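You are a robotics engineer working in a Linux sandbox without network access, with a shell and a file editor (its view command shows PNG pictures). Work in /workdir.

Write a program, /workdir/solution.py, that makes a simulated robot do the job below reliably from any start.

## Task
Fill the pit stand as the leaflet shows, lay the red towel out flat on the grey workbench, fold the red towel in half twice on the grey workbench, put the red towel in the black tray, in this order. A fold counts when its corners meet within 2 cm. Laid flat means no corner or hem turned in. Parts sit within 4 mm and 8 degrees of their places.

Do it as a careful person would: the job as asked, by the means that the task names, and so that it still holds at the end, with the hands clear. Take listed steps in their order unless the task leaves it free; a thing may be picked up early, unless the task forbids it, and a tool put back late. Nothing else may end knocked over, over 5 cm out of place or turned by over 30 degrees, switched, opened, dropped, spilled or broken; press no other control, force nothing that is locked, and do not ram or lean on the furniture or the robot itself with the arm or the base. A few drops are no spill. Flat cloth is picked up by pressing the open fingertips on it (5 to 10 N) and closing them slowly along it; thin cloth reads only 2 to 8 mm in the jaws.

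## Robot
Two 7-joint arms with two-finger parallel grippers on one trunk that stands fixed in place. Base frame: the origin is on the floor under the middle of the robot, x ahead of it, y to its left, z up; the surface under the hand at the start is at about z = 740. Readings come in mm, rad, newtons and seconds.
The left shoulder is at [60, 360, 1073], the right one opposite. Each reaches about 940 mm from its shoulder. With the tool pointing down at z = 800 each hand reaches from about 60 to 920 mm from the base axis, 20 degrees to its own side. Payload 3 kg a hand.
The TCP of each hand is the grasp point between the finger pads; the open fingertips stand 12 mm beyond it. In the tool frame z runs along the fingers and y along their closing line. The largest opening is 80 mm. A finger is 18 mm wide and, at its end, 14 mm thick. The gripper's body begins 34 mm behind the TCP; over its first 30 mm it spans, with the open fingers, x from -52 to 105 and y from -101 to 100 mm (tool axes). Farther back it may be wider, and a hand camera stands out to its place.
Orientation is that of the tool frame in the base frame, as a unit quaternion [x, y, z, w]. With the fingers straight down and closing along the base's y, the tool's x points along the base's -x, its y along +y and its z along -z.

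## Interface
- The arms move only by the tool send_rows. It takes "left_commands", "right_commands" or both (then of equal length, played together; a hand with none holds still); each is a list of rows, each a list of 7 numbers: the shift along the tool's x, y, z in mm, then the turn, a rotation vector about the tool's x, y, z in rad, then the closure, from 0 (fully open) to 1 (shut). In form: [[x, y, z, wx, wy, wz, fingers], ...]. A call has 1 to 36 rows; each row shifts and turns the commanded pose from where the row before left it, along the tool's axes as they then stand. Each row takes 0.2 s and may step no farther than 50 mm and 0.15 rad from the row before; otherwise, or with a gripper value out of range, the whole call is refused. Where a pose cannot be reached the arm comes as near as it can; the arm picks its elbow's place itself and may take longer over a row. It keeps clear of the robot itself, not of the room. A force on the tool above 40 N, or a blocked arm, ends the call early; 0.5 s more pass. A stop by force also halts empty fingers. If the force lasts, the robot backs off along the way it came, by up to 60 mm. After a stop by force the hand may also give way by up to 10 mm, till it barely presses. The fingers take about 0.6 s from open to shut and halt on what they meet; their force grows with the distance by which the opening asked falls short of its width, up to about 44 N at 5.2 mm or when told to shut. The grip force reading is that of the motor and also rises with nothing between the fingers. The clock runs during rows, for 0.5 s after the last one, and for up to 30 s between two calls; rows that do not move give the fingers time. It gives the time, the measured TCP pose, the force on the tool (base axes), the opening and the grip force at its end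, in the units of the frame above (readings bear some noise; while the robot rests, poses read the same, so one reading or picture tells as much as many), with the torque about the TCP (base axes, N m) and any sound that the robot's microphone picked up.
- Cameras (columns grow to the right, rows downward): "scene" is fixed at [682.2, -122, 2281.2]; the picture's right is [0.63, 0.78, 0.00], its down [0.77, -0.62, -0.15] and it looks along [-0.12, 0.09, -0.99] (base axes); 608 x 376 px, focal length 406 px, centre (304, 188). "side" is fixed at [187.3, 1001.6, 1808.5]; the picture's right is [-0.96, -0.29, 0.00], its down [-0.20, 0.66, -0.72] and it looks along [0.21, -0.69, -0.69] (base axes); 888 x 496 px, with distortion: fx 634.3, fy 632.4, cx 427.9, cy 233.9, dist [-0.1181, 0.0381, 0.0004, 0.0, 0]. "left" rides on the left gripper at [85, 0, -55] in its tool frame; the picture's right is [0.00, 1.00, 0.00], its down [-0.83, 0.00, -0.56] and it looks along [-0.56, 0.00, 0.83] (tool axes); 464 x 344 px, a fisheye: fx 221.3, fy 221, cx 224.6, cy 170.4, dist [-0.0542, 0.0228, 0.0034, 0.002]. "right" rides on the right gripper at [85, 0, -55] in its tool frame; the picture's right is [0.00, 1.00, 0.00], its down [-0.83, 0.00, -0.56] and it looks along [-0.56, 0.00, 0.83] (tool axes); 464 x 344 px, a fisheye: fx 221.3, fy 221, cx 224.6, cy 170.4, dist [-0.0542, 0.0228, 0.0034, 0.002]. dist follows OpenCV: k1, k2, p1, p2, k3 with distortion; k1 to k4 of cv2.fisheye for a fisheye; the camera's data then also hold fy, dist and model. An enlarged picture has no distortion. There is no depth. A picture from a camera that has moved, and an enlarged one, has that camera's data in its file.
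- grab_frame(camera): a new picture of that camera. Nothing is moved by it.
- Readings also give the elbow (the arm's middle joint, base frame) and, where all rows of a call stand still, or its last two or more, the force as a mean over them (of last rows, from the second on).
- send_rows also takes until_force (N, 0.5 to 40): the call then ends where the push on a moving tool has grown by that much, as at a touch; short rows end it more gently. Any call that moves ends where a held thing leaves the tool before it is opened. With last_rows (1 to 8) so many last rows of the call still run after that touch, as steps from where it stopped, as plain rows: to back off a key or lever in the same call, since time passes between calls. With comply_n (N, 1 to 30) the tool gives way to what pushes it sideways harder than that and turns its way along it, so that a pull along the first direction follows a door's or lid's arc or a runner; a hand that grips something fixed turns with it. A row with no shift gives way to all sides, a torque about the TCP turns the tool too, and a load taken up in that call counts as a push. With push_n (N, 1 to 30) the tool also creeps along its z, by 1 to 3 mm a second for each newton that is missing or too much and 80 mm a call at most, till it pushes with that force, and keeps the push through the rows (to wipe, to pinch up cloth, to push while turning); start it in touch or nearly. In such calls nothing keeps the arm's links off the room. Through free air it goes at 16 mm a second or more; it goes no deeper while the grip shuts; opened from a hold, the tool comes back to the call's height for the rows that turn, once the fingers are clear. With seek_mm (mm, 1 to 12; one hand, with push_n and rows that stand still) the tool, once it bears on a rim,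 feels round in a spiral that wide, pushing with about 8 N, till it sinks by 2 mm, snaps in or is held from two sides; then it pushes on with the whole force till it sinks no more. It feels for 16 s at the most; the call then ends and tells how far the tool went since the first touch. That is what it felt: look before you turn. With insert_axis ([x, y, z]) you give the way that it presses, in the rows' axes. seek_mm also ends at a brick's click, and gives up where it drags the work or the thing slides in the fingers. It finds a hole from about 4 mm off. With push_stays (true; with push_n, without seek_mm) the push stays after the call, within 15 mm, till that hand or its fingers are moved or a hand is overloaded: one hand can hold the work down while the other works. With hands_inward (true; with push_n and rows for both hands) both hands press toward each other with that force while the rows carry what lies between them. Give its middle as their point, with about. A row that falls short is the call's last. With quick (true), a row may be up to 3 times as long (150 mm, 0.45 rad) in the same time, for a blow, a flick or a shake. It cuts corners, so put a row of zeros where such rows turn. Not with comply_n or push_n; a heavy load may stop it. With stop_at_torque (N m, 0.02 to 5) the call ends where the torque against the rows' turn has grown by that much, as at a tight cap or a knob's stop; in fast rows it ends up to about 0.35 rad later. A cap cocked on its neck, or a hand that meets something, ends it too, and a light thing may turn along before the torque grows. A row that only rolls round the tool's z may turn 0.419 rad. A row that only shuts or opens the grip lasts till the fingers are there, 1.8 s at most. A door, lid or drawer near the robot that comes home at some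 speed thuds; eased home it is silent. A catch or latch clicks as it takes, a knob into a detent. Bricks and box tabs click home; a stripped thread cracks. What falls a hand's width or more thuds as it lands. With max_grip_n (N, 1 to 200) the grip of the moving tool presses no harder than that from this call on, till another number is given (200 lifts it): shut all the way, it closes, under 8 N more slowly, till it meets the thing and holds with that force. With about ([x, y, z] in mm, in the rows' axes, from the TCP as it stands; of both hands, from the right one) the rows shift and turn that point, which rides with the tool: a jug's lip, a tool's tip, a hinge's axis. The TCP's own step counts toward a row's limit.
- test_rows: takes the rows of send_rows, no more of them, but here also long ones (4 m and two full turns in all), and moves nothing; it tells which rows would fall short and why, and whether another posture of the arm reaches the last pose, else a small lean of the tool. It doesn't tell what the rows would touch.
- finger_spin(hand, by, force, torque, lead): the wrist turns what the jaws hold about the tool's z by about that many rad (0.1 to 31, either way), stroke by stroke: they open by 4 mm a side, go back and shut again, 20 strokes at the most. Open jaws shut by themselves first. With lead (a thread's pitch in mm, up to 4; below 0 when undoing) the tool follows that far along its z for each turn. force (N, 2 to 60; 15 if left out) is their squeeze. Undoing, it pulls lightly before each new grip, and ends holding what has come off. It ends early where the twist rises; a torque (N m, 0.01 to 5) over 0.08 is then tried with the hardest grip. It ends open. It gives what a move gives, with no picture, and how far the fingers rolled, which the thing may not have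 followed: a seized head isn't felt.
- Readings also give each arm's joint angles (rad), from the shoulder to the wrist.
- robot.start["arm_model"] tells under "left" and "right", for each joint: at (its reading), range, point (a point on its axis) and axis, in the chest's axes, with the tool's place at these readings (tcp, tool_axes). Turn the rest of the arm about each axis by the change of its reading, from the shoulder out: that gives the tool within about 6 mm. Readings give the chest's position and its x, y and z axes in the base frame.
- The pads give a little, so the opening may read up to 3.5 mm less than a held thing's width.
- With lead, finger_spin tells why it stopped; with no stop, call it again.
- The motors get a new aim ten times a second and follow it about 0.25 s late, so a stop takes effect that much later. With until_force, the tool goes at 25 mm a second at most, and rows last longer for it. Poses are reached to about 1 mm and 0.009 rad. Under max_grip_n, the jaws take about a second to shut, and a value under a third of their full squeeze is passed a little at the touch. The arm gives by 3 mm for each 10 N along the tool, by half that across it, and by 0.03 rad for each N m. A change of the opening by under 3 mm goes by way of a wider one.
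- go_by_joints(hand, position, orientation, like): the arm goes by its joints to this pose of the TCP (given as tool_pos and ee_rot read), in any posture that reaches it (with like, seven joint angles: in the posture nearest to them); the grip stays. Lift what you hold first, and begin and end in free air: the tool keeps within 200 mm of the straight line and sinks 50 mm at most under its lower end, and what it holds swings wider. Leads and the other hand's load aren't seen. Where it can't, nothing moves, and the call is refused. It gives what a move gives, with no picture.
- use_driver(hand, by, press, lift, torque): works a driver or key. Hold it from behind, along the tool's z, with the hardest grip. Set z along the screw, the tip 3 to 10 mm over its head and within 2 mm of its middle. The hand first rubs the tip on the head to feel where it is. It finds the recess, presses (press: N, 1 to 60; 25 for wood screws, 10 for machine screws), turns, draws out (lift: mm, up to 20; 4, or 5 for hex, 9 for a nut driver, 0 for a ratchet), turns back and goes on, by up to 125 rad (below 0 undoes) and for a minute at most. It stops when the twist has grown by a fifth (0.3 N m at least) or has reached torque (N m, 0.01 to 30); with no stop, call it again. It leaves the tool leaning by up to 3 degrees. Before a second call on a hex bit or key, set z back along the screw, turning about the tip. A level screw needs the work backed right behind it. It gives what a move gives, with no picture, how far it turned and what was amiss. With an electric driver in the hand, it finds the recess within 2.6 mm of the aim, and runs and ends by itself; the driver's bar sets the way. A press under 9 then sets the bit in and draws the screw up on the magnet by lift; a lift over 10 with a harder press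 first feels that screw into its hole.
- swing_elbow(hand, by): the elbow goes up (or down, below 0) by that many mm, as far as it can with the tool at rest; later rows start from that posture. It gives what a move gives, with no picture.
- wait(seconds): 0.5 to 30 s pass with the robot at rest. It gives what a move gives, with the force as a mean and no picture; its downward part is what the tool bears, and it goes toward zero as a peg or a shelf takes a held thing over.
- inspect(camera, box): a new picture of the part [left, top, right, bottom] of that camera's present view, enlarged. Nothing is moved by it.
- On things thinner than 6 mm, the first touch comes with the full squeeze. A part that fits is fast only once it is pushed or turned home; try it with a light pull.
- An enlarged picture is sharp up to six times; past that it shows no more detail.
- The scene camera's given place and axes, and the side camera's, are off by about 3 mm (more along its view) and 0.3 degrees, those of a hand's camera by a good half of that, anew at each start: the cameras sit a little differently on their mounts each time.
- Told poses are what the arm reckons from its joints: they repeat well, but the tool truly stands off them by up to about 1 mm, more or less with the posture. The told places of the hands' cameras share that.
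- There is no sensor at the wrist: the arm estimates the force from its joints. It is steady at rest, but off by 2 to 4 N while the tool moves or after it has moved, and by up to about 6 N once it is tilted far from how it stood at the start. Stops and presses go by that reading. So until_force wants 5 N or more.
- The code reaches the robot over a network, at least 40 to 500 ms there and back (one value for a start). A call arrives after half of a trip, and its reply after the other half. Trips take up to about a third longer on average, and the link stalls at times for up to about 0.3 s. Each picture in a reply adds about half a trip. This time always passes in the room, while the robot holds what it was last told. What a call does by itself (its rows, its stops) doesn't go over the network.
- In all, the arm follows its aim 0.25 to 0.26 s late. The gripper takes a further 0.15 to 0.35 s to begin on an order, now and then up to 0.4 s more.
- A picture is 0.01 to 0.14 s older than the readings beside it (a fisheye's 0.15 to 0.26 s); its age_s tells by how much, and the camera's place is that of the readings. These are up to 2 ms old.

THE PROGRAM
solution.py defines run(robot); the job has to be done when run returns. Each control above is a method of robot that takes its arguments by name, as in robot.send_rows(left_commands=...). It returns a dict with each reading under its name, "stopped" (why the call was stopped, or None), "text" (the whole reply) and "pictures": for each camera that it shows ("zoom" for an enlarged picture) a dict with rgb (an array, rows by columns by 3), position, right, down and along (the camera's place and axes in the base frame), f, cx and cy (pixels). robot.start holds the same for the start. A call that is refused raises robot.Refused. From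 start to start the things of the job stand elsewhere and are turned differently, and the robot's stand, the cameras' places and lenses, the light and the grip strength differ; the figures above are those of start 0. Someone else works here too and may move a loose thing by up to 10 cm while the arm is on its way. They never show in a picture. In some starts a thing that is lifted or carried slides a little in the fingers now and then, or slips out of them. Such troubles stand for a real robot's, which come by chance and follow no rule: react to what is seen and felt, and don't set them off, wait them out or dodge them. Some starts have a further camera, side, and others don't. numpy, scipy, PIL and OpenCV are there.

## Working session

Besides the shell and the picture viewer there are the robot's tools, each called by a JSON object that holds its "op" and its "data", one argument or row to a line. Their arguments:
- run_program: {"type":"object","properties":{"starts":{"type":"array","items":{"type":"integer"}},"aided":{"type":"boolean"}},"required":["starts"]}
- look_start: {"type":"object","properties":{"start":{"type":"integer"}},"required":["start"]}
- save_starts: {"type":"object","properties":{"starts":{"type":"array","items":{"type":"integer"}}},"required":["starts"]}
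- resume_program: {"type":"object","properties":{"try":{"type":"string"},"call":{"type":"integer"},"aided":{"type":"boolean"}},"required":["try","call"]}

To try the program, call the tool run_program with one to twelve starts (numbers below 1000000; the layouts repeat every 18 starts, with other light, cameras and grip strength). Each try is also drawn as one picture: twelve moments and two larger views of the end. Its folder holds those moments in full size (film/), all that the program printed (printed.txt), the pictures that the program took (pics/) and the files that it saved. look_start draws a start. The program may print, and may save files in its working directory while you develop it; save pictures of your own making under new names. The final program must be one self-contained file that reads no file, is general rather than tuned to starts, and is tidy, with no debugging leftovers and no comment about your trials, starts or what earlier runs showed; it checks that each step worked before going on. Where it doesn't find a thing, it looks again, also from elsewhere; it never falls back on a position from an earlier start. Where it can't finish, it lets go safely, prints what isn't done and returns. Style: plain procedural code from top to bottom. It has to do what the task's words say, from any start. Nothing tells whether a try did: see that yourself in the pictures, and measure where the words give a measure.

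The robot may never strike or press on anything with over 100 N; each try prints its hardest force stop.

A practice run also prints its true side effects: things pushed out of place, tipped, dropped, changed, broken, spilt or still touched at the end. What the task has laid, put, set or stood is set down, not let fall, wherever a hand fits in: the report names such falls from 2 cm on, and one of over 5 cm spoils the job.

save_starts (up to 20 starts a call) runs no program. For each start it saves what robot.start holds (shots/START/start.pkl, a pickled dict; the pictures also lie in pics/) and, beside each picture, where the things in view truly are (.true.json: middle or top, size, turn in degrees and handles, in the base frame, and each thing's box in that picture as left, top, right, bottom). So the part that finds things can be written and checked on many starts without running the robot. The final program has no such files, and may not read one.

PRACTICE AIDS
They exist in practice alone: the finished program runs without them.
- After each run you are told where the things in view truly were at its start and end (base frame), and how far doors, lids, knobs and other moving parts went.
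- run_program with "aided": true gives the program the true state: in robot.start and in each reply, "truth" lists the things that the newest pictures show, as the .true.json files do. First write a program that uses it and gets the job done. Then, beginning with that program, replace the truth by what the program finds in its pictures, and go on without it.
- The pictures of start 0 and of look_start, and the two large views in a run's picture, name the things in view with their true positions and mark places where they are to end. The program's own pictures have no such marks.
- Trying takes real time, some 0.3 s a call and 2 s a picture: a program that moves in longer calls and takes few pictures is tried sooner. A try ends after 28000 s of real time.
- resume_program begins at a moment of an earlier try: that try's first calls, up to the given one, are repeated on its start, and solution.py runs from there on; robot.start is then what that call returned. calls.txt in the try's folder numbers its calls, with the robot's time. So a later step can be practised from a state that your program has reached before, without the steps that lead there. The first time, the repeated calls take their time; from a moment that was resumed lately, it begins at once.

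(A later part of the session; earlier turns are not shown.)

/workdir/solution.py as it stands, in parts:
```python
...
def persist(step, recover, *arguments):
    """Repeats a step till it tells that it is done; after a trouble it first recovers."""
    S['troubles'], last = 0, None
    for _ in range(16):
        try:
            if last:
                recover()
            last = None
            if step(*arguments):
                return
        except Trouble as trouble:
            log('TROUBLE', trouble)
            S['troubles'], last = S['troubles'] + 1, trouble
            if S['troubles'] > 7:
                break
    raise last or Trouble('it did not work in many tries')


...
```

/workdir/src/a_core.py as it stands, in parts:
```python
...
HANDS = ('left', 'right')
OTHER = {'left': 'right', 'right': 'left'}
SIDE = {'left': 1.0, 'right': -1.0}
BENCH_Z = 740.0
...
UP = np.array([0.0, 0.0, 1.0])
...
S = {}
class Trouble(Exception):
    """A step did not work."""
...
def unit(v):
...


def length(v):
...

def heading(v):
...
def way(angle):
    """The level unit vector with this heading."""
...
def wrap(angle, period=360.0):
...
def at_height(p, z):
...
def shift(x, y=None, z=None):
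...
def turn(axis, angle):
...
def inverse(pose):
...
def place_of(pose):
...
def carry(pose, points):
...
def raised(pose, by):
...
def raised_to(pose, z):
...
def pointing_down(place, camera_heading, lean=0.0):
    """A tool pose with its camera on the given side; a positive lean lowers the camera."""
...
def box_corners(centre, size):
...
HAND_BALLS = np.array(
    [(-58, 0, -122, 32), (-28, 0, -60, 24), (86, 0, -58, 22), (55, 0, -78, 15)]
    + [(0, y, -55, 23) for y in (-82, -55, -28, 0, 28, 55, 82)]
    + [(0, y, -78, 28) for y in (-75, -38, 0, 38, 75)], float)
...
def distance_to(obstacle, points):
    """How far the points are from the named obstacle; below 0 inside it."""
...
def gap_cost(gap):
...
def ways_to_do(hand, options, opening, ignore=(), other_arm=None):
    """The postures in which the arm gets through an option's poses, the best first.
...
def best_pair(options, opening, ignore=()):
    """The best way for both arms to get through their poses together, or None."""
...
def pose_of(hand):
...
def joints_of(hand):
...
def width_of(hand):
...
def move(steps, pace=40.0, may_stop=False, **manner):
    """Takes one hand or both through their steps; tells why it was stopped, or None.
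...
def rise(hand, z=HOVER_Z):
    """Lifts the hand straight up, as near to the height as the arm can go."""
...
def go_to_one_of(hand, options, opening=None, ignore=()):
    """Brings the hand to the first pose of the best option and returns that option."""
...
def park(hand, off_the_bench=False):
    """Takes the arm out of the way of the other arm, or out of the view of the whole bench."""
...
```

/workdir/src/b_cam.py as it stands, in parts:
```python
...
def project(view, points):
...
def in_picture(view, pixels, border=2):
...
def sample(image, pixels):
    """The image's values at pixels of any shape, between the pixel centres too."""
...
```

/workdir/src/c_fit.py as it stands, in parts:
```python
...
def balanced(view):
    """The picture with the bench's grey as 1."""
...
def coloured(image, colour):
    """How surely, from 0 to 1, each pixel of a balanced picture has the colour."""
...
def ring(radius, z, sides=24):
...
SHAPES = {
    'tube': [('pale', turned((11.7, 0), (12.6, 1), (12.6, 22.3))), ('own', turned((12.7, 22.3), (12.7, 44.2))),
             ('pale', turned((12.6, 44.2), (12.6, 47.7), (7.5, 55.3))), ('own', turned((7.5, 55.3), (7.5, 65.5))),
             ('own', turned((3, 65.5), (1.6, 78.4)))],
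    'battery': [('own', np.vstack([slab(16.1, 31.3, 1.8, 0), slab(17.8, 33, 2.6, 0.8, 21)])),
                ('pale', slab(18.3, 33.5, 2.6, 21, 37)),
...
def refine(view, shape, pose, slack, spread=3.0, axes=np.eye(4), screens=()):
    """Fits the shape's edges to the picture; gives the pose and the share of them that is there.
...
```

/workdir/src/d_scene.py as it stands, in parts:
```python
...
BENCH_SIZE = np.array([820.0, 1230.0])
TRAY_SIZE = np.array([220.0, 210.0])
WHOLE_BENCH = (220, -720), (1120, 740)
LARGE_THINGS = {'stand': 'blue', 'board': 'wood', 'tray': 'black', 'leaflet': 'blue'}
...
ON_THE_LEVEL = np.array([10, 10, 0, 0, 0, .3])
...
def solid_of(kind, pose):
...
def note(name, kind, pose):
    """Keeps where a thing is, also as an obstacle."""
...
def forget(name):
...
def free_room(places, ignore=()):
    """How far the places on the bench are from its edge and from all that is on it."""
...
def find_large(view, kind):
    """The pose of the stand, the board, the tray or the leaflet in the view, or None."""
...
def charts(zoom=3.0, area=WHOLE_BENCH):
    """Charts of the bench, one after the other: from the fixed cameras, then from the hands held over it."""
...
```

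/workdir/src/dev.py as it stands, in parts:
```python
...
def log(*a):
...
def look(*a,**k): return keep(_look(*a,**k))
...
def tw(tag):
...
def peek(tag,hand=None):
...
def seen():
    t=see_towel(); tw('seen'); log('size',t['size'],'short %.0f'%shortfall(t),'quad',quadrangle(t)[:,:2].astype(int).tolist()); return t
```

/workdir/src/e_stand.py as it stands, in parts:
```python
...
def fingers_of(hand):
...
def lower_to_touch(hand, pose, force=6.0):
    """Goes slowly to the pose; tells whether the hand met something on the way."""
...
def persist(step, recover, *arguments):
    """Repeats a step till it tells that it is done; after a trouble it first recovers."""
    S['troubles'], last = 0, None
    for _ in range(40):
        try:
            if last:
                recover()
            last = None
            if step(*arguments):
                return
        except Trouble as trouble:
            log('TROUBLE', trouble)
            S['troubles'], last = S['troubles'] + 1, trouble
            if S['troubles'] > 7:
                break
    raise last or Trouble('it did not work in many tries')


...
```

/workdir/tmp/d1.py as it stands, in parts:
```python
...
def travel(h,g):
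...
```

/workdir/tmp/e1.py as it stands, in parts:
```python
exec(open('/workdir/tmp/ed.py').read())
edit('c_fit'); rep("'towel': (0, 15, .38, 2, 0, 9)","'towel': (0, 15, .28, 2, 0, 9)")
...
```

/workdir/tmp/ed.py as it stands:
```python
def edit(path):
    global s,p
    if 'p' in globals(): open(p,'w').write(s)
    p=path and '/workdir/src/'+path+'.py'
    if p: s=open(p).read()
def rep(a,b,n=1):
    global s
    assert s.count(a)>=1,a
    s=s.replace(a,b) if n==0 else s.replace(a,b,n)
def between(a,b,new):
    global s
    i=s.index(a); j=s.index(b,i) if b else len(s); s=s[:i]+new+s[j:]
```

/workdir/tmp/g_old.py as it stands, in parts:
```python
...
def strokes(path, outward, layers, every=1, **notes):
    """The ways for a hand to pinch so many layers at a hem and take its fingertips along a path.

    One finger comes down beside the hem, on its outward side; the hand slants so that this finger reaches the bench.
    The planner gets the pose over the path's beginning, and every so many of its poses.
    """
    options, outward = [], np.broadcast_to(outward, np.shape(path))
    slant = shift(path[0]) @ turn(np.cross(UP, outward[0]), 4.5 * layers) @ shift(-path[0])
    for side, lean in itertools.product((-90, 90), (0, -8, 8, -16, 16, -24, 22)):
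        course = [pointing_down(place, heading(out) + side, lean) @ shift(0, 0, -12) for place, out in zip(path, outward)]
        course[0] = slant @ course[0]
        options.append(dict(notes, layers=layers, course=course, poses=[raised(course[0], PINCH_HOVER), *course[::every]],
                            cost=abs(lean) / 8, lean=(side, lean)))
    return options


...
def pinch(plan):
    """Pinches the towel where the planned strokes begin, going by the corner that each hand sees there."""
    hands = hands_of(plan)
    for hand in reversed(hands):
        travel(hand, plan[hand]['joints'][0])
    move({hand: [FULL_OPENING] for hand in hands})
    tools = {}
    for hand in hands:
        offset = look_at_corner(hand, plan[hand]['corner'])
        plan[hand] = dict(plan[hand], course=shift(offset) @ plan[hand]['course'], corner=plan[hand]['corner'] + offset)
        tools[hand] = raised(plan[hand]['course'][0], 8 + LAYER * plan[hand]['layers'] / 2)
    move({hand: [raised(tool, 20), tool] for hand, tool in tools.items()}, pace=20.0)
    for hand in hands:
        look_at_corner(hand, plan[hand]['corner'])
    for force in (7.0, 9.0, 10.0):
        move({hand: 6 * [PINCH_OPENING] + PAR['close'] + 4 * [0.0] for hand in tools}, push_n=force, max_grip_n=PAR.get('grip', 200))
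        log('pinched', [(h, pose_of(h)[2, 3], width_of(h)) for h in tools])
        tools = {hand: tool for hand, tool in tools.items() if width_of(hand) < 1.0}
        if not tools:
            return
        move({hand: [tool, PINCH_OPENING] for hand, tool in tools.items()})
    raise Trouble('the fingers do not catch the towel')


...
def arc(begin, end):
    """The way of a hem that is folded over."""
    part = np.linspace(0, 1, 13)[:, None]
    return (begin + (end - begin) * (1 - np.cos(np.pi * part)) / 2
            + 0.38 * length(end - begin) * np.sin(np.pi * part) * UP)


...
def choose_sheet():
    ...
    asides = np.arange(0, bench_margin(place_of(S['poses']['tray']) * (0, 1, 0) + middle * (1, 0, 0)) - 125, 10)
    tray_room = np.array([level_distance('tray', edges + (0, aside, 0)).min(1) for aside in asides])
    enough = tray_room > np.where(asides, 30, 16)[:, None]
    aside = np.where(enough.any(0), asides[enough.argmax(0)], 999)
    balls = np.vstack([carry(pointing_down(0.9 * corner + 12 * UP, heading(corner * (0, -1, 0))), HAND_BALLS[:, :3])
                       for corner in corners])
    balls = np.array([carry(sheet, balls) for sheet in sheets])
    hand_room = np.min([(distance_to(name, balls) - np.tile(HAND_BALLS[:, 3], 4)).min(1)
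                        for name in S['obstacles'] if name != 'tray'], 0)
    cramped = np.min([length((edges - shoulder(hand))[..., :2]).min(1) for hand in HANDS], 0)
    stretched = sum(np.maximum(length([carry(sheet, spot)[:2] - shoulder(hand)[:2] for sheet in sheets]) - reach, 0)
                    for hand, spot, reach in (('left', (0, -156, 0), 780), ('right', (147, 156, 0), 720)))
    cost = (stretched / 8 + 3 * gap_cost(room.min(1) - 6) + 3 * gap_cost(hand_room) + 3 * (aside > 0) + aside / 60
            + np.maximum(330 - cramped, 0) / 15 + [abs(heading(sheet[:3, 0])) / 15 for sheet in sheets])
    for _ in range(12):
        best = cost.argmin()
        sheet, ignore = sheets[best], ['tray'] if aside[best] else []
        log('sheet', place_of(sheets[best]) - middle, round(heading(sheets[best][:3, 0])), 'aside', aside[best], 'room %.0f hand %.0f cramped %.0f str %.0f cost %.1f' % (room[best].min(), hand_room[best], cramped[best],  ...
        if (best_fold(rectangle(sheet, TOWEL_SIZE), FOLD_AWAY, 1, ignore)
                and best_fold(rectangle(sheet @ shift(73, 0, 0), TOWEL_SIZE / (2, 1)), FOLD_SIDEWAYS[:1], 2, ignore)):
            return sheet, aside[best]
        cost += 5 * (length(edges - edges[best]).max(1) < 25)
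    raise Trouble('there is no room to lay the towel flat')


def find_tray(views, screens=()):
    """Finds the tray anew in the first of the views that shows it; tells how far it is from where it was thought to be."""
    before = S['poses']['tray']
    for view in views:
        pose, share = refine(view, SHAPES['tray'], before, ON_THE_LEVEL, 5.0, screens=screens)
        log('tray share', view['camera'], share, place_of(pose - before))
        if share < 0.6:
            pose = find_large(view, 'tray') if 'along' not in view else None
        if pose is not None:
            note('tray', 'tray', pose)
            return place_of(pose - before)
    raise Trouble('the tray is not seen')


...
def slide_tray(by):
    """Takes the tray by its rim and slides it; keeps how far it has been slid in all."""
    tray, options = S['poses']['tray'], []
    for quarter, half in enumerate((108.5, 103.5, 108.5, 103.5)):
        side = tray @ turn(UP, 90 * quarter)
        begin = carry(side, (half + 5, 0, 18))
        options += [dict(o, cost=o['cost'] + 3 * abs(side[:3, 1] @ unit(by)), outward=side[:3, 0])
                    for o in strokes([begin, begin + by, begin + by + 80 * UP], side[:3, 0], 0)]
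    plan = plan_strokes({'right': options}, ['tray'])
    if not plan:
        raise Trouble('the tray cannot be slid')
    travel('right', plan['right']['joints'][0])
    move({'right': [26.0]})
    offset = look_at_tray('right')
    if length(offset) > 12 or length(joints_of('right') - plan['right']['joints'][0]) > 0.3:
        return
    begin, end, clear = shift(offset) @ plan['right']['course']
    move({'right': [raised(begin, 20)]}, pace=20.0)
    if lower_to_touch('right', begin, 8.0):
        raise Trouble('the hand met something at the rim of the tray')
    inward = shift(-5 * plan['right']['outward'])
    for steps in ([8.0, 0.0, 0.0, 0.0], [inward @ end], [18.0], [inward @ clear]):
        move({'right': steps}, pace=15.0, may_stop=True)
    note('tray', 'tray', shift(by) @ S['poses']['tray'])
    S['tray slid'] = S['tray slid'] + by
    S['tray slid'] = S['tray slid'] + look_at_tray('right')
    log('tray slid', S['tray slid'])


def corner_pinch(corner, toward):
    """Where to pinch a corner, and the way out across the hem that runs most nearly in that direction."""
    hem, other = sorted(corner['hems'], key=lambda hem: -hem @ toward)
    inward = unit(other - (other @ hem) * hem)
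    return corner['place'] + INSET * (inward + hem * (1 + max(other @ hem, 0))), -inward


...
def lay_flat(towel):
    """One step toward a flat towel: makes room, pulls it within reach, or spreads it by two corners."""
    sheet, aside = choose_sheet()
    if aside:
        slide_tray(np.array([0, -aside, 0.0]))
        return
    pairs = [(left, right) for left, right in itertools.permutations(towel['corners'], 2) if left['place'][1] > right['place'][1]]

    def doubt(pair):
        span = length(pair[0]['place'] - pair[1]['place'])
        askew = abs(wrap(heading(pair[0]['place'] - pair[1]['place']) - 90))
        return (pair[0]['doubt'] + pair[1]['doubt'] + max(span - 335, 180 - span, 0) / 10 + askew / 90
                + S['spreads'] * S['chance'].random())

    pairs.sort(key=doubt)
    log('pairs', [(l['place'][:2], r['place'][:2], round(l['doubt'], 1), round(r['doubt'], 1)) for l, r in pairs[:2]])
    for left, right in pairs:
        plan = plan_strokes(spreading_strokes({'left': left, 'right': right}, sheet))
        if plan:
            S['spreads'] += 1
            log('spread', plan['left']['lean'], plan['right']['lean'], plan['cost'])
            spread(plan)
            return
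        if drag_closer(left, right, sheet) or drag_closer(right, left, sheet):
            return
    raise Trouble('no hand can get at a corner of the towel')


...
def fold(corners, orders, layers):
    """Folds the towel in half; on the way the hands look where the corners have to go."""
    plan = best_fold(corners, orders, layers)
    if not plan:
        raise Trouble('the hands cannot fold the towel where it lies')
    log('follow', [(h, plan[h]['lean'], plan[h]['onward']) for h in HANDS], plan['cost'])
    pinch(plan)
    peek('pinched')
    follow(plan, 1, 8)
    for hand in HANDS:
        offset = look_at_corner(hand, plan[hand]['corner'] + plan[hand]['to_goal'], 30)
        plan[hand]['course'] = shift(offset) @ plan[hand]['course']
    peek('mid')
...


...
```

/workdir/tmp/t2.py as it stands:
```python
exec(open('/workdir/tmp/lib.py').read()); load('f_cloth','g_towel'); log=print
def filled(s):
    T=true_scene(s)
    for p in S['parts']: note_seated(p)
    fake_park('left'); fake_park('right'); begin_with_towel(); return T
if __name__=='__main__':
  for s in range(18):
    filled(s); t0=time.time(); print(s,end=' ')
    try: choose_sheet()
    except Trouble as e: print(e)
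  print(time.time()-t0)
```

```bash
cd /workdir && cp src/f_cloth.py tmp/f_old.py && cp src/g_towel.py tmp/g_old.py && cat > src/f_cloth.py <<'E'
# ---------------------------------------------------------------- seeing the towel

TOWEL_SIZE = np.array([294.0, 312.0])
LAYER = 5.5
CLOTH_Z = BENCH_Z + 5.0


def square_about(middle, reach, z):
    """The points, a mm apart, of a level square: by rows along x, by columns along y."""
    return at_height(middle, z) + np.moveaxis(np.mgrid[-reach:reach + 1, -reach:reach + 1, :1][..., 0], 0, -1)


def footprint(view, middle, reach, layers):
    """How surely the towel, so many layers thick, covers each point of a square."""
    red = coloured(cv2.GaussianBlur(balanced(view), (0, 0), 0.8), 'towel')
    return np.min([sample(red, project(view, square_about(middle, reach, BENCH_Z + z))) for z in (2, LAYER * layers)], 0)


def towel_rim(view, layers):
    """The outline of the largest red patch, anticlockwise with a point each mm; None unless all of it is seen."""
    middle, reach = place_of(S['poses']['bench']) - (0, 170, 0), 470
    mask = ndimage.binary_opening(footprint(view, middle, reach, layers) > 0.5)
    contours, _ = cv2.findContours(mask.astype(np.uint8), cv2.RETR_EXTERNAL, cv2.CHAIN_APPROX_NONE)
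    if max(map(cv2.contourArea, contours), default=0) < 6000:
        return None
    rim = square_about(middle, reach, CLOTH_Z)[tuple(max(contours, key=cv2.contourArea)[:, 0].T[::-1])]
    pixels = project(view, rim)
    if not in_picture(view, pixels).all() or not sample(ndimage.minimum_filter(view['rgb'].max(2), 9), pixels).all():
        return None
    rim = ndimage.gaussian_filter1d(rim, 1.0, axis=0, mode='wrap')
    run = np.cumsum(length(rim - np.roll(rim, 1, 0)))
    return np.column_stack([np.interp(np.arange(run[-1]), run, c, period=run[-1]) for c in rim.T])


def bend(rim, near, far):
    """By how much the outline turns left at each point, between its stretches so far before and behind it."""
    before, behind = np.roll(rim, near, 0) - np.roll(rim, far, 0), np.roll(rim, -far, 0) - np.roll(rim, -near, 0)
    return np.degrees(np.arctan2(np.cross(before, behind)[:, 2], (before * behind).sum(1)))


def corners_of(view, rim):
    """The outline's corners: place, directions of the two hems, and the doubt that it is a true corner lying flat."""
    turning, image = bend(rim, 0, 12), cv2.GaussianBlur(balanced(view), (0, 0), 1.5)
    corners = []
    for i in np.flatnonzero((turning == ndimage.maximum_filter1d(turning, 31, mode='wrap')) & (turning > 35)):
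        around = np.roll(rim, -i, 0)
        hems = unit([around[28] - around[4], around[-28] - around[-4]])
        patch = sample(image, project(view, rim[i] + np.array(list(itertools.product(range(5, 32, 4), repeat=2))) @ hems))
        doubt = (abs(bend(rim, 3, 14)[i] - 90) / 20 + abs(bend(rim, 14, 36)[i] - 90) / 25
                 + max(70 - bend(rim, 0, 6)[i], 0) / 12 + 20 * (patch[:, 1] / (patch[:, 0] + 0.01)).std())
        doubt = min([doubt] + [before for place, before in S['corners laid'] if length(place - rim[i]) < 45])
        corners.append({'place': rim[i], 'hems': hems, 'doubt': doubt})
    return corners


def towel_in(view, layers):
    """The towel as the view shows it, with its outline, its corners and the rectangle round it; or None."""
    rim = towel_rim(view, layers)
    if rim is None:
        return None
    centre, size, angle = cv2.minAreaRect(rim[:, :2].astype(np.float32))
    quarters = round(angle / 90)
    return {'view': view, 'layers': layers, 'rim': rim, 'corners': corners_of(view, rim), 'size': np.roll(size, quarters),
            'pose': shift(at_height(centre, CLOTH_Z)) @ turn(UP, angle - 90 * quarters)}


def look_down_on_tray():
    tray = S['poses']['tray']
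    go_to_one_of('right', [{'poses': [pointing_down(at_height(place_of(tray), BENCH_Z + 250) - 60 * way(camera), camera, -25)],
                            'cost': 0} for camera in range(0, 360, 30)])
    return look('right', carry(tray, box_corners(0, (270, 270, 0))))


def clear_views():
    """Views of the towel's and the tray's part of the bench, one after the other, with the arms out of the way."""
    for hand in HANDS:
        rise(hand)
    park('left')
    if S['in tray']:
        yield look_down_on_tray()
    park('right', off_the_bench=True)
    middle = place_of(S['poses']['bench'])[:2].astype(int)
    yield from charts(area=(middle - (450, 640), middle + (380, 300)))


def see_towel(layers):
    for view in clear_views():
        towel = towel_in(view, layers)
        if towel:
            return towel
    raise Trouble('the towel is not seen')


def rectangle(pose, size):
    """The corners of a rectangle: near left, near right, far right, far left."""
    return carry(pose, np.array([(-1, 1, 0), (-1, -1, 0), (1, -1, 0), (1, 1, 0)]) * (*size, 0) / 2)


def quadrangle(towel):
    """The outline's points that lie farthest toward each corner of its rectangle."""
    outward = rectangle(towel['pose'], (1, 1)) - place_of(towel['pose'])
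    return towel['rim'][np.argmax(towel['rim'] @ outward.T, 0)]


def shortfall(towel):
    """How far the outline stays, at most, inside its rectangle."""
    return (towel['size'] / 2 - np.abs(carry(inverse(towel['pose']), towel['rim'])[:, :2])).min(1).max()


def lies_flat(towel):
    return towel['size'].sum() > TOWEL_SIZE.sum() + 4 - S['spreads'] / 2 and shortfall(towel) < 12


def lies_folded(towel, size):
    """Tells whether the towel is a neat rectangle of this size."""
    log('size', towel['size'] - size, 'short %.0f' % shortfall(towel))
    return np.abs(towel['size'] - size).max() < 30 and shortfall(towel) < 25


def corner_shift(hand, towel, corner, expected):
    """How far off its place in the towel's view the hand's camera sees a corner of the towel."""
    view = look(hand, carry(shift(corner + expected), ring(min(pose_of(hand)[2, 3] - BENCH_Z + 15, 75), 0)))
    known = footprint(towel['view'], corner, 26, towel['layers'])
    misfit = cv2.matchTemplate(footprint(view, corner + expected, 54, towel['layers']), known, cv2.TM_SQDIFF) / known.size
    offset = np.array([*np.unravel_index(misfit.argmin(), misfit.shape), 28]) - 28
    log('corner', hand, offset, 'misfit %.3f' % misfit.min())
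    if misfit.min() > 0.1 + 0.03 * S['troubles'] or length(offset) > 26:
        raise Trouble('the towel is no longer where it was')
    return expected + offset


E
cat > src/g_towel.py <<'E'
# ---------------------------------------------------------------- handling the towel

INSET = 16.0
PINCH_HOVER = 110.0
GENTLE_GRIP = 15.0
# By the layers that are pinched at a hem (0: only the topmost, away from the hem): the opening, the hand's slant,
# and the length of cloth that the fingers gather.
PINCH_OPENING = {0: 28.0, 1: 44.0, 2: 44.0, 4: 60.0}
SLANT = {0: 0.0, 1: 4.5, 2: 9.0, 4: 13.5}
GATHERED = {1: 33.0, 2: 42.0}


def strokes(path, outward, layers, every=1, **notes):
    """The ways for a hand to pinch so many layers at a hem and take its fingertips along a path.

    One finger comes down beside the hem, on its outward side; the hand slants so that this finger reaches the bench.
    The planner gets the pose over the path's beginning, and every so many of its poses.
    """
    options, outward = [], np.broadcast_to(outward, np.shape(path))
    slant = shift(path[0]) @ turn(np.cross(UP, outward[0]), SLANT[layers]) @ shift(-path[0])
    for side, lean in itertools.product((-90, 90), (0, -8, 8, -16, 16, -24, 22)):
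        course = [pointing_down(place, heading(out) + side, lean) @ shift(0, 0, -12) for place, out in zip(path, outward)]
        course[0] = slant @ course[0]
        options.append(dict(notes, opening=PINCH_OPENING[layers], course=np.array(course), cost=abs(lean) / 8, lean=(side, lean),
                            poses=[raised(course[0], PINCH_HOVER), *course[::every]]))
    return options


def plan_strokes(options, ignore=()):
    """The best way for each of the hands to make one of its strokes; None if there is none."""
    opening = next(iter(options.values()))[0]['opening']
    if len(options) == 2:
        best = best_pair(options, opening, ignore)
        return best and {hand: best[hand] for hand in HANDS}
    (hand, choices), = options.items()
    ways = ways_to_do(hand, choices, opening, ignore, S['parked'][OTHER[hand]])
    return {hand: ways[0]} if ways else None


def plan_for_either_hand(options):
    plans = [(plan[hand]['cost'], plan) for hand in HANDS for plan in [plan_strokes({hand: options})] if plan]
    return min(plans, key=lambda entry: entry[0], default=(0, None))[1]


def go_by_corner(hand, stroke, towel, corner, drawn=0):
    """Shifts the stroke to where the hand sees the corner, which may have been drawn along."""
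    before = stroke.get('shifted', np.zeros(3))
    stroke['shifted'] = corner_shift(hand, towel, corner, before + drawn)
    stroke['course'] = shift(stroke['shifted'] - before) @ stroke['course']


def pinch(plan, towel, above=10.0):
    """Pinches the towel where the planned strokes begin; the fingertips feel their way down from so far above."""
    for hand in reversed(plan):
        travel(hand, plan[hand]['joints'][0])
    move({hand: [stroke['opening']] for hand, stroke in plan.items()})
    for hand, stroke in plan.items():
        go_by_corner(hand, stroke, towel, stroke['corner'])
    tools = {hand: stroke['course'][0] @ shift(0, 0, -above) for hand, stroke in plan.items()}
    move({hand: [raised(tool, 20), tool] for hand, tool in tools.items()}, pace=20.0)
    for hand, stroke in plan.items():
        corner_shift(hand, towel, stroke['corner'], stroke['shifted'])
    S['strokes'] = {hand: stroke['course'][:1] for hand, stroke in plan.items()}
    for force in (7.0, 9.0, 10.0):
        move({hand: int(3 + 0.4 * above) * [plan[hand]['opening']] + 6 * [0.0] for hand in tools},
             push_n=force, max_grip_n=GENTLE_GRIP)
        log('pinched', [(h, plan[h]['lean'], pose_of(h)[2, 3], width_of(h)) for h in tools])
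        tools = {hand: tool for hand, tool in tools.items() if width_of(hand) < 1.0}
        if not tools:
            return
        move({hand: [plan[hand]['opening'], pose_of(hand) @ shift(0, 0, -6), plan[hand]['opening']] for hand in tools})
    raise Trouble('the fingers do not catch the towel')


def follow(plan, *stretch, pace=25.0):
    """Takes the pinched towel along a stretch of the planned strokes; tells whether it is still in the fingers."""
    S['strokes'] = {hand: stroke['course'] for hand, stroke in plan.items()}
    move({hand: stroke['course'][slice(*stretch)] for hand, stroke in plan.items()}, pace=pace)
    return min(map(width_of, plan)) > 1.0


def release(plan, sense=1):
    """Opens the fingers gently, tips the gathered hem over and rises."""
    move({hand: [width_of(hand) + wider for wider in (6, 13, 20)] for hand in plan})
    S['strokes'] = {}
    move({hand: [shift(sense * on * stroke['onward'] + up * UP) @ pose_of(hand) for on, up in ((0, 6), (22, 12), (22, 80))]
          for hand, stroke in plan.items()}, pace=15.0)


def set_towel_down():
    """Takes what the fingers hold of the towel to the end of their strokes, and lets go of it there."""
    if S['strokes']:
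        passed = max(length(place_of(course - pose_of(hand))).argmin() for hand, course in S['strokes'].items())
        move({hand: course[passed:] for hand, course in S['strokes'].items()}, pace=20.0, may_stop=True)
        move({hand: [20.0, 32.0] for hand in S['strokes']}, may_stop=True)
        S['strokes'] = {}
    for hand in HANDS:
        rise(hand)


# ---------------------------------------------------------------- folding

def arc(begin, end):
    """The way of a hem that is folded over."""
    part = np.linspace(0, 1, 13)[:, None]
    return (begin + (end - begin) * (1 - np.cos(np.pi * part)) / 2
            + 0.38 * length(end - begin) * np.sin(np.pi * part) * UP)


def plan_fold(corners, layers):
    """The strokes that fold one layer from right to left, or two layers away from the robot; None if there are none.

    The first fold is shifted ahead a little, since its upper layer gains length on the inside of the second.
    """
    corners, ahead = (np.roll(corners, -1, 0), 4 * unit(corners[3] - corners[0])) if layers == 1 else (corners, 0)
    options = {}
    for hand, (corner, goal, beside, across) in (('left', corners[[0, 3, 1, 2]]), ('right', corners[[1, 2, 0, 3]])):
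        onward = unit(goal - corner)
        path = arc(corner + INSET * (onward + unit(beside - corner)),
                   goal + ahead - GATHERED[layers] * onward + INSET * unit(across - goal) + (2 * LAYER * layers - 1) * UP)
        options[hand] = strokes(path, -onward, layers, 6, onward=onward, corner=corner, goal=goal)
    return plan_strokes(options)


def fold(towel):
    """Folds the towel in half; on the way the hands look where the corners have to go."""
    plan = plan_fold(quadrangle(towel), towel['layers'])
    if not plan:
        S['sheet'] = None
        return lay_flat(towel)
    pinch(plan, towel)
    peek('pinched')
    if not follow(plan, 1, 5):
        follow(plan, 3, None, -1)
        return release(plan, -1)
    peek('early', 'left')
    follow(plan, 5, 10)
    S['folds'] += 1
    S['corners laid'] = [(stroke['goal'], 0.0) for stroke in plan.values()]
    for hand, stroke in plan.items():
        go_by_corner(hand, stroke, towel, stroke['goal'], -10 * stroke['onward'])
    peek('mid')
    follow(plan, 10, None, pace=15.0)
    peek('end')
    return release(plan)


# ---------------------------------------------------------------- making room

def sheet_edge(sheet):
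    corners = rectangle(sheet, TOWEL_SIZE)
    return np.linspace(corners, np.roll(corners, 1, 0), 12).reshape(-1, 3)


def tray_aside(edges, clearance):
    """How far to the right the tray has to go to clear each of the edges; infinite if the bench ends before."""
    tray = S['poses']['tray']
    most = carry(inverse(S['poses']['bench']), solid_of('tray', tray))[:, 1].min() + BENCH_SIZE[1] / 2 - 10
    asides = np.arange(0, max(most, 1), 10)
    local = (edges + asides[:, None, None, None] * (0, 1, 0) - place_of(tray)) @ tray[:3, :3]
    enough = length(np.maximum(np.abs(local[..., :2]) - TRAY_SIZE / 2, 0)).min(-1) > clearance
    return np.where(enough.any(0), asides[enough.argmax(0)], np.inf)


def can_fold_on(sheet, aside):
    """Tells whether both folds can be made, whichever way round the towel comes to lie."""
    tray = S['poses']['tray']
    note('tray', 'tray', shift(0, -aside, 0) @ tray)
    able = (plan_fold(rectangle(sheet @ shift(8, 88, 0), (324, 147)), 2)
            and plan_fold(rectangle(sheet @ shift(8, 0, 0), (324, 324)), 1))
    note('tray', 'tray', tray)
    return bool(able)


def choose_sheet():
    """Where the towel is to be laid flat."""
    middle = place_of(S['poses']['bench'])
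    sheets = np.array([shift(at_height(middle + (x, y, 0), CLOTH_Z)) @ turn(UP, angle)
                       for x in range(-250, -90, 15) for y in range(-280, -60, 10) for angle in range(-24, 9, 8)])
    edges = np.array([sheet_edge(sheet) for sheet in sheets])
    aside = tray_aside(edges, 44)
    balls = np.vstack([carry(pointing_down((x, 146, 12), 90, 16), HAND_BALLS[:, :3]) for x in (-135, 130)])
    balls = np.array([carry(sheet, balls) for sheet in sheets])
    hand_room = np.min([(distance_to(name, balls) - np.tile(HAND_BALLS[:, 3], 2)).min(1)
                        for name in S['obstacles'] if name != 'tray'], 0)
    room = free_room(edges, ['tray']).min(1)
    cost = (length((place_of(sheets) - (530, -90, CLOTH_Z)) / 70) ** 2 + [abs(heading(sheet[:3, 0]) + 5) / 8 for sheet in sheets]
            + 3 * gap_cost(room - 6) + 3 * gap_cost(hand_room) + 2 * (aside > 0) + aside / 60 + 50 * (room < 6))
    for _ in range(24):
        best = cost.argmin()
        log('sheet', place_of(sheets[best]) - middle, round(heading(sheets[best][:3, 0])), 'aside', aside[best], 'room %.0f hand %.0f cost %.1f' % (room[best], hand_room[best], cost[best]))
        if np.isfinite(cost[best]) and can_fold_on(sheets[best], aside[best]):
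            return sheets[best]
        cost += 5 * (length(edges - edges[best]).max(1) < 25)
    raise Trouble('there is no room to lay the towel flat')


def find_tray(views):
    """Finds the tray anew in the first of the views that shows it; tells how far it is from where it was thought to be."""
    before = S['poses']['tray']
    for view in views:
        pose, share = refine(view, SHAPES['tray'], before, ON_THE_LEVEL, 5.0)
        log('tray share', view['camera'], share, place_of(pose - before))
        if share < 0.55:
            pose = find_large(view, 'tray') if 'along' not in view else None
        if pose is not None:
            note('tray', 'tray', pose)
            return place_of(pose - before)
    raise Trouble('the tray is not seen')


def look_at_tray(hand):
    return find_tray(itertools.chain([look(hand, solid_of('tray', S['poses']['tray']))], clear_views()))


def slide_tray(by, towel):
    """Takes the tray by its rim, clear of the towel, and slides it; keeps how far it has been slid in all."""
    tray, options = S['poses']['tray'], []
    for quarter, half in enumerate(np.tile(TRAY_SIZE / 2, 2)):
        side = tray @ turn(UP, 90 * quarter)
        begin = carry(side, (half + 3.5, 0, 18))
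        dislike = 3 * abs(side[:3, 1] @ unit(by)) + max(35 - length((towel['rim'] - begin)[:, :2]).min(), 0) / 2
        options += [dict(o, cost=o['cost'] + dislike, outward=side[:3, 0])
                    for o in strokes([begin, begin + by, begin + by + 80 * UP], side[:3, 0], 0)]
    plan = plan_strokes({'right': options}, ['tray'])
    if not plan:
        raise Trouble('the tray cannot be slid')
    travel('right', plan['right']['joints'][0])
    move({'right': [26.0]})
    offset = look_at_tray('right')
    if length(offset) > 12 or length(joints_of('right') - plan['right']['joints'][0]) > 0.3:
        return
    begin, end, clear = shift(offset) @ plan['right']['course']
    move({'right': [raised(begin, 20)]}, pace=20.0)
    if lower_to_touch('right', begin, 8.0) and pose_of('right')[2, 3] > begin[2, 3] + 6:
        raise Trouble('the hand met something at the rim of the tray')
    inward = shift(-5 * plan['right']['outward'])
    for steps in ([8.0, 0.0, 0.0, 0.0], [inward @ end], [18.0], [inward @ clear]):
        move({'right': steps}, pace=15.0, may_stop=True, max_grip_n=200.0)
    note('tray', 'tray', shift(by) @ S['poses']['tray'])
    S['tray slid'] = S['tray slid'] + by
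    S['tray slid'] = S['tray slid'] + look_at_tray('right')
    log('tray slid', S['tray slid'])


# ---------------------------------------------------------------- laying the towel flat

def corner_pinch(corner, toward, layers):
    """Where to pinch a corner, and the way out across the hem that runs most nearly in that direction."""
    hem, other = sorted(corner['hems'], key=lambda hem: -hem @ toward)
    inward = unit(other - (other @ hem) * hem)
    return corner['place'] + INSET * (1 if layers else 2) * (inward + hem * (1 + max(other @ hem, 0))), -inward


def drag_closer(towel, corner, layers):
    """Pulls the towel by a corner toward the near left of its place; False if no hand can."""
    by, options = carry(S['sheet'], (-40, 110, 0)) - corner['place'], []
    by = unit(by) * min(length(by), 260)
    for toward in corner['hems']:
        begin, outward = corner_pinch(corner, toward, layers)
        options += strokes([begin, begin + 45 * UP, begin + 0.8 * by + 40 * UP, begin + by + 3 * UP],
                           outward, layers, onward=outward, corner=corner['place'])
    plan = length(by) > 50 and plan_for_either_hand(options)
    if plan:
        log('drag', list(plan), by)
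        pinch(plan, towel, 10.0 if layers else 22.0)
        follow(plan, 1, None)
        release(plan)
        S['corners laid'] = [(corner['place'] + by, corner['doubt'] - 1)]
    return bool(plan)


def spread(towel, corners, layers):
    """Lifts the towel by two corners, lets it hang and draws it down onto the bench; False if the hands can't."""
    across = corners['left']['place'] - corners['right']['place']
    options, span, ahead = {}, length(across) - 2 * INSET, S['sheet'][:3, 0]
    for hand in HANDS:
        begin, outward = corner_pinch(corners[hand], -SIDE[hand] * across, layers)
        slack, taut = SIDE[hand] * min(span - 20, 230) / 2, SIDE[hand] * (TOWEL_SIZE[1] / 2 - INSET - 1.5)
        path = [begin, begin + 170 * UP, *carry(S['sheet'], [(195, slack, 330), (195, taut, 330), (188, taut, 312), (125, taut, 262),
                                                             (39, taut, 165), (-61, taut, 55), (-119, taut, 3)])]
        options[hand] = strokes(path, 2 * [outward] + 7 * [np.sign(outward @ np.cross(across, UP)) * ahead], layers, 2,
                                onward=-ahead, corner=corners[hand]['place'])
    plan = plan_strokes(options)
    if not plan:
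        return False
    log('spread', layers)
    pinch(plan, towel, 10.0 if layers else 22.0)
    S['spreads'] += 1
    follow(plan, 1, 3, pace=30.0)
    if move({hand: [plan[hand]['course'][3]] for hand in HANDS}, pace=5.0, may_stop=True, until_force=7.0):
        for hand, stroke in plan.items():
            short = place_of(pose_of(hand) - stroke['course'][3])
            stroke['course'] = shift(short + 2 * unit(short)) @ stroke['course']
    follow(plan, 4, None)
    log('pinched widths', width_of('left'), width_of('right'))
    release(plan)
    S['corners laid'] = [(place_of(plan[hand]['course'][-1]) - 25 * ahead, corners[hand]['doubt'] + 0.5) for hand in HANDS]
    return True


def lay_flat(towel):
    """One step toward a flat towel: makes room, pulls it within reach, or spreads it by two corners."""
    if S['sheet'] is None:
        S['sheet'] = choose_sheet()
    if tray_aside(sheet_edge(S['sheet'])[None], 32)[0]:
        aside = tray_aside(sheet_edge(S['sheet'])[None], 44)[0]
        if np.isinf(aside):
            S['sheet'] = None
            raise Trouble('the tray is in the way')
        return slide_tray(np.array([0, -aside, 0.0]), towel)

    def doubt(pair):
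        across = pair[0]['place'] - pair[1]['place']
        return (pair[0]['doubt'] + pair[1]['doubt'] + max(length(across) - 335, 150 - length(across), 0) / 10
                + abs(wrap(heading(across) - 90)) / 90 + S['spreads'] * S['chance'].random())

    stacked = shortfall(towel) < 40 and towel['size'].prod() < 0.7 * TOWEL_SIZE.prod()
    layers = 0 if S['spreads'] and stacked else 1
    S['folds'] = None
    pairs = sorted(((doubt(pair), *pair) for pair in itertools.permutations(towel['corners'], 2)
                    if pair[0]['place'][1] > pair[1]['place'][1] - 100), key=lambda entry: entry[0])
    log('pairs', [(round(d, 1), l['place'][:2].astype(int), r['place'][:2].astype(int)) for d, l, r in pairs[:3]])
    while pairs:
        likely = [entry for entry in pairs if entry[0] < pairs[0][0] + 1.5]
        pairs = pairs[len(likely):]
        if (any(spread(towel, {'left': left, 'right': right}, layers) for _, left, right in likely)
                or any(drag_closer(towel, corner, layers) for corner in likely[0][1:])):
            S['in tray'] = False
            return None
    raise Trouble('no hand can get at a corner of the towel')


# ---------------------------------------------------------------- putting the towel away

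def put_in_tray(towel):
    """Draws the folded towel by its closed corner over a corner of the tray.

    Its open corners trail on the bench and over the rim, which keeps them together.
    """
    tray = max((raised_to(S['poses']['tray'], BENCH_Z) @ turn(UP, 45 + 90 * quarter) for quarter in range(4)),
               key=lambda pose: pose[:3, 0] @ way(-135))
    onward = tray[:3, 0]
    apex = towel['rim'][np.argmax(towel['rim'] @ onward)]
    outward = unit(apex - towel['rim'].mean(0))
    begin = apex - 22 * outward + 6 * UP
    stations = [(x, 0, z) for x, z in ((-175, 55), (-110, 62), (0, 50)) if x > carry(inverse(tray), begin)[0] + 20]
    path = [begin, begin + 28 * UP, *carry(tray, stations + [(70, 0, 38), (80, 0, 24)])]
    plan = plan_for_either_hand(strokes(path, 2 * [outward] + (len(path) - 2) * [onward], 4, onward=onward, corner=apex))
    if not plan:
        return lay_flat(towel)
    hand, = plan
    pinch(plan, towel, 16.0)
    peek('held', hand)
    follow(plan, 1, 3, pace=12.0)
    view = look(hand, solid_of('tray', S['poses']['tray'])); tw('at rim')
    log('tray share at rim', refine(view, SHAPES['tray'], S['poses']['tray'], ON_THE_LEVEL, 5.0, screens=fingers_of(hand))[1])
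    S['in tray'] = True
    follow(plan, 3, None, pace=12.0)
    return release(plan)


def is_in_tray(towel):
    return (np.abs(carry(inverse(S['poses']['tray']), towel['rim'])[:, :2]) < TRAY_SIZE / 2).all()


def tend_towel():
    """Looks how far the towel has got and takes the next step; tells whether all is done."""
    towel = see_towel(2 ** (S['folds'] or 0))
    tw('seen'); log('size', towel['size'], 'short %.0f' % shortfall(towel))
    if lies_flat(towel):
        S.update({'folds': 0, 'spreads': 1, 'flat size': towel['size']})
        fold(dict(towel, layers=1))
    elif S['folds'] and lies_folded(towel, S['flat size'] / (1, 2)):
        S['folds'] = 1
        fold(dict(towel, layers=2))
    elif S['folds'] != 2 or not lies_folded(towel, S['flat size'] / 2):
        lay_flat(towel)
    elif not is_in_tray(towel):
        put_in_tray(towel)
    elif length(S['tray slid']) > 20:
        slide_tray(-S['tray slid'], towel)
    else:
        return True
    return False


def begin_with_towel():
    forget('towel')
    S.update({'folds': None, 'spreads': 0, 'sheet': None, 'corners laid': [], 'strokes': {},
              'tray slid': np.zeros(3), 'in tray': False})


E
cat > /tmp/e.py <<'E'
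exec(open('/workdir/tmp/ed.py').read()); edit('d_scene')
rep("WHOLE_BENCH =","TRAY_SIZE = np.array([220.0, 210.0])\nWHOLE_BENCH =")
edit('e_stand'); rep("for _ in range(16):","for _ in range(40):")
edit(None)
E
python3 /tmp/e.py; sed -i "s/fake_park('right'); return T/fake_park('right'); begin_with_towel(); return T/" tmp/t2.py; OMP_NUM_THREADS=1 python3 tmp/t2.py | sed -E 's/ +/ /g' | awk '/^[0-9]+ /{if(l)print s,n,l; s=$1; n=0} {n++; l=$0} END{print s,n,l}'
```

```text
0 1 0 sheet [-190. -130. 5.] 0 aside 100.0 room 73 hand 35 cost 9.1
1 1 1 sheet [-220. -80. 5.] 0 aside 30.0 room 43 hand 37 cost 8.1
2 1 2 sheet [-220. -110. 5.] 0 aside 50.0 room 43 hand 43 cost 7.9
3 1 3 sheet [-190. -130. 5.] 0 aside 80.0 room 73 hand 35 cost 9.3
4 1 4 sheet [-205. -130. 5.] 0 aside 80.0 room 58 hand 37 cost 8.8
5 1 5 sheet [-190. -140. 5.] 0 aside 160.0 room 73 hand 31 cost 10.4
6 1 6 sheet [-190. -90. 5.] 0 aside 90.0 room 64 hand 38 cost 9.2
7 1 7 sheet [-190. -130. 5.] 0 aside 210.0 room 73 hand 38 cost 10.8
8 1 8 sheet [-220. -140. 5.] 0 aside 170.0 room 43 hand 64 cost 10.1
9 1 9 sheet [-190. -150. 5.] 0 aside 160.0 room 73 hand 35 cost 10.2
10 1 10 sheet [-190. -150. 5.] 8 aside 110.0 room 53 hand 13 cost 13.6
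11 1 11 sheet [-205. -100. 5.] 0 aside 70.0 room 58 hand 44 cost 8.0
12 1 12 sheet [-220. -140. 5.] 0 aside 180.0 room 43 hand 43 cost 10.0
13 1 13 sheet [-190. -110. 5.] 0 aside 50.0 room 73 hand 27 cost 9.1
14 1 14 sheet [-205. -150. 5.] 0 aside 100.0 room 58 hand 33 cost 9.8
15 25 there is no room to lay the towel flat
16 1 16 sheet [-190. -110. 5.] 0 aside 80.0 room 73 hand 36 cost 8.4
17 2 1.569277048110962
```

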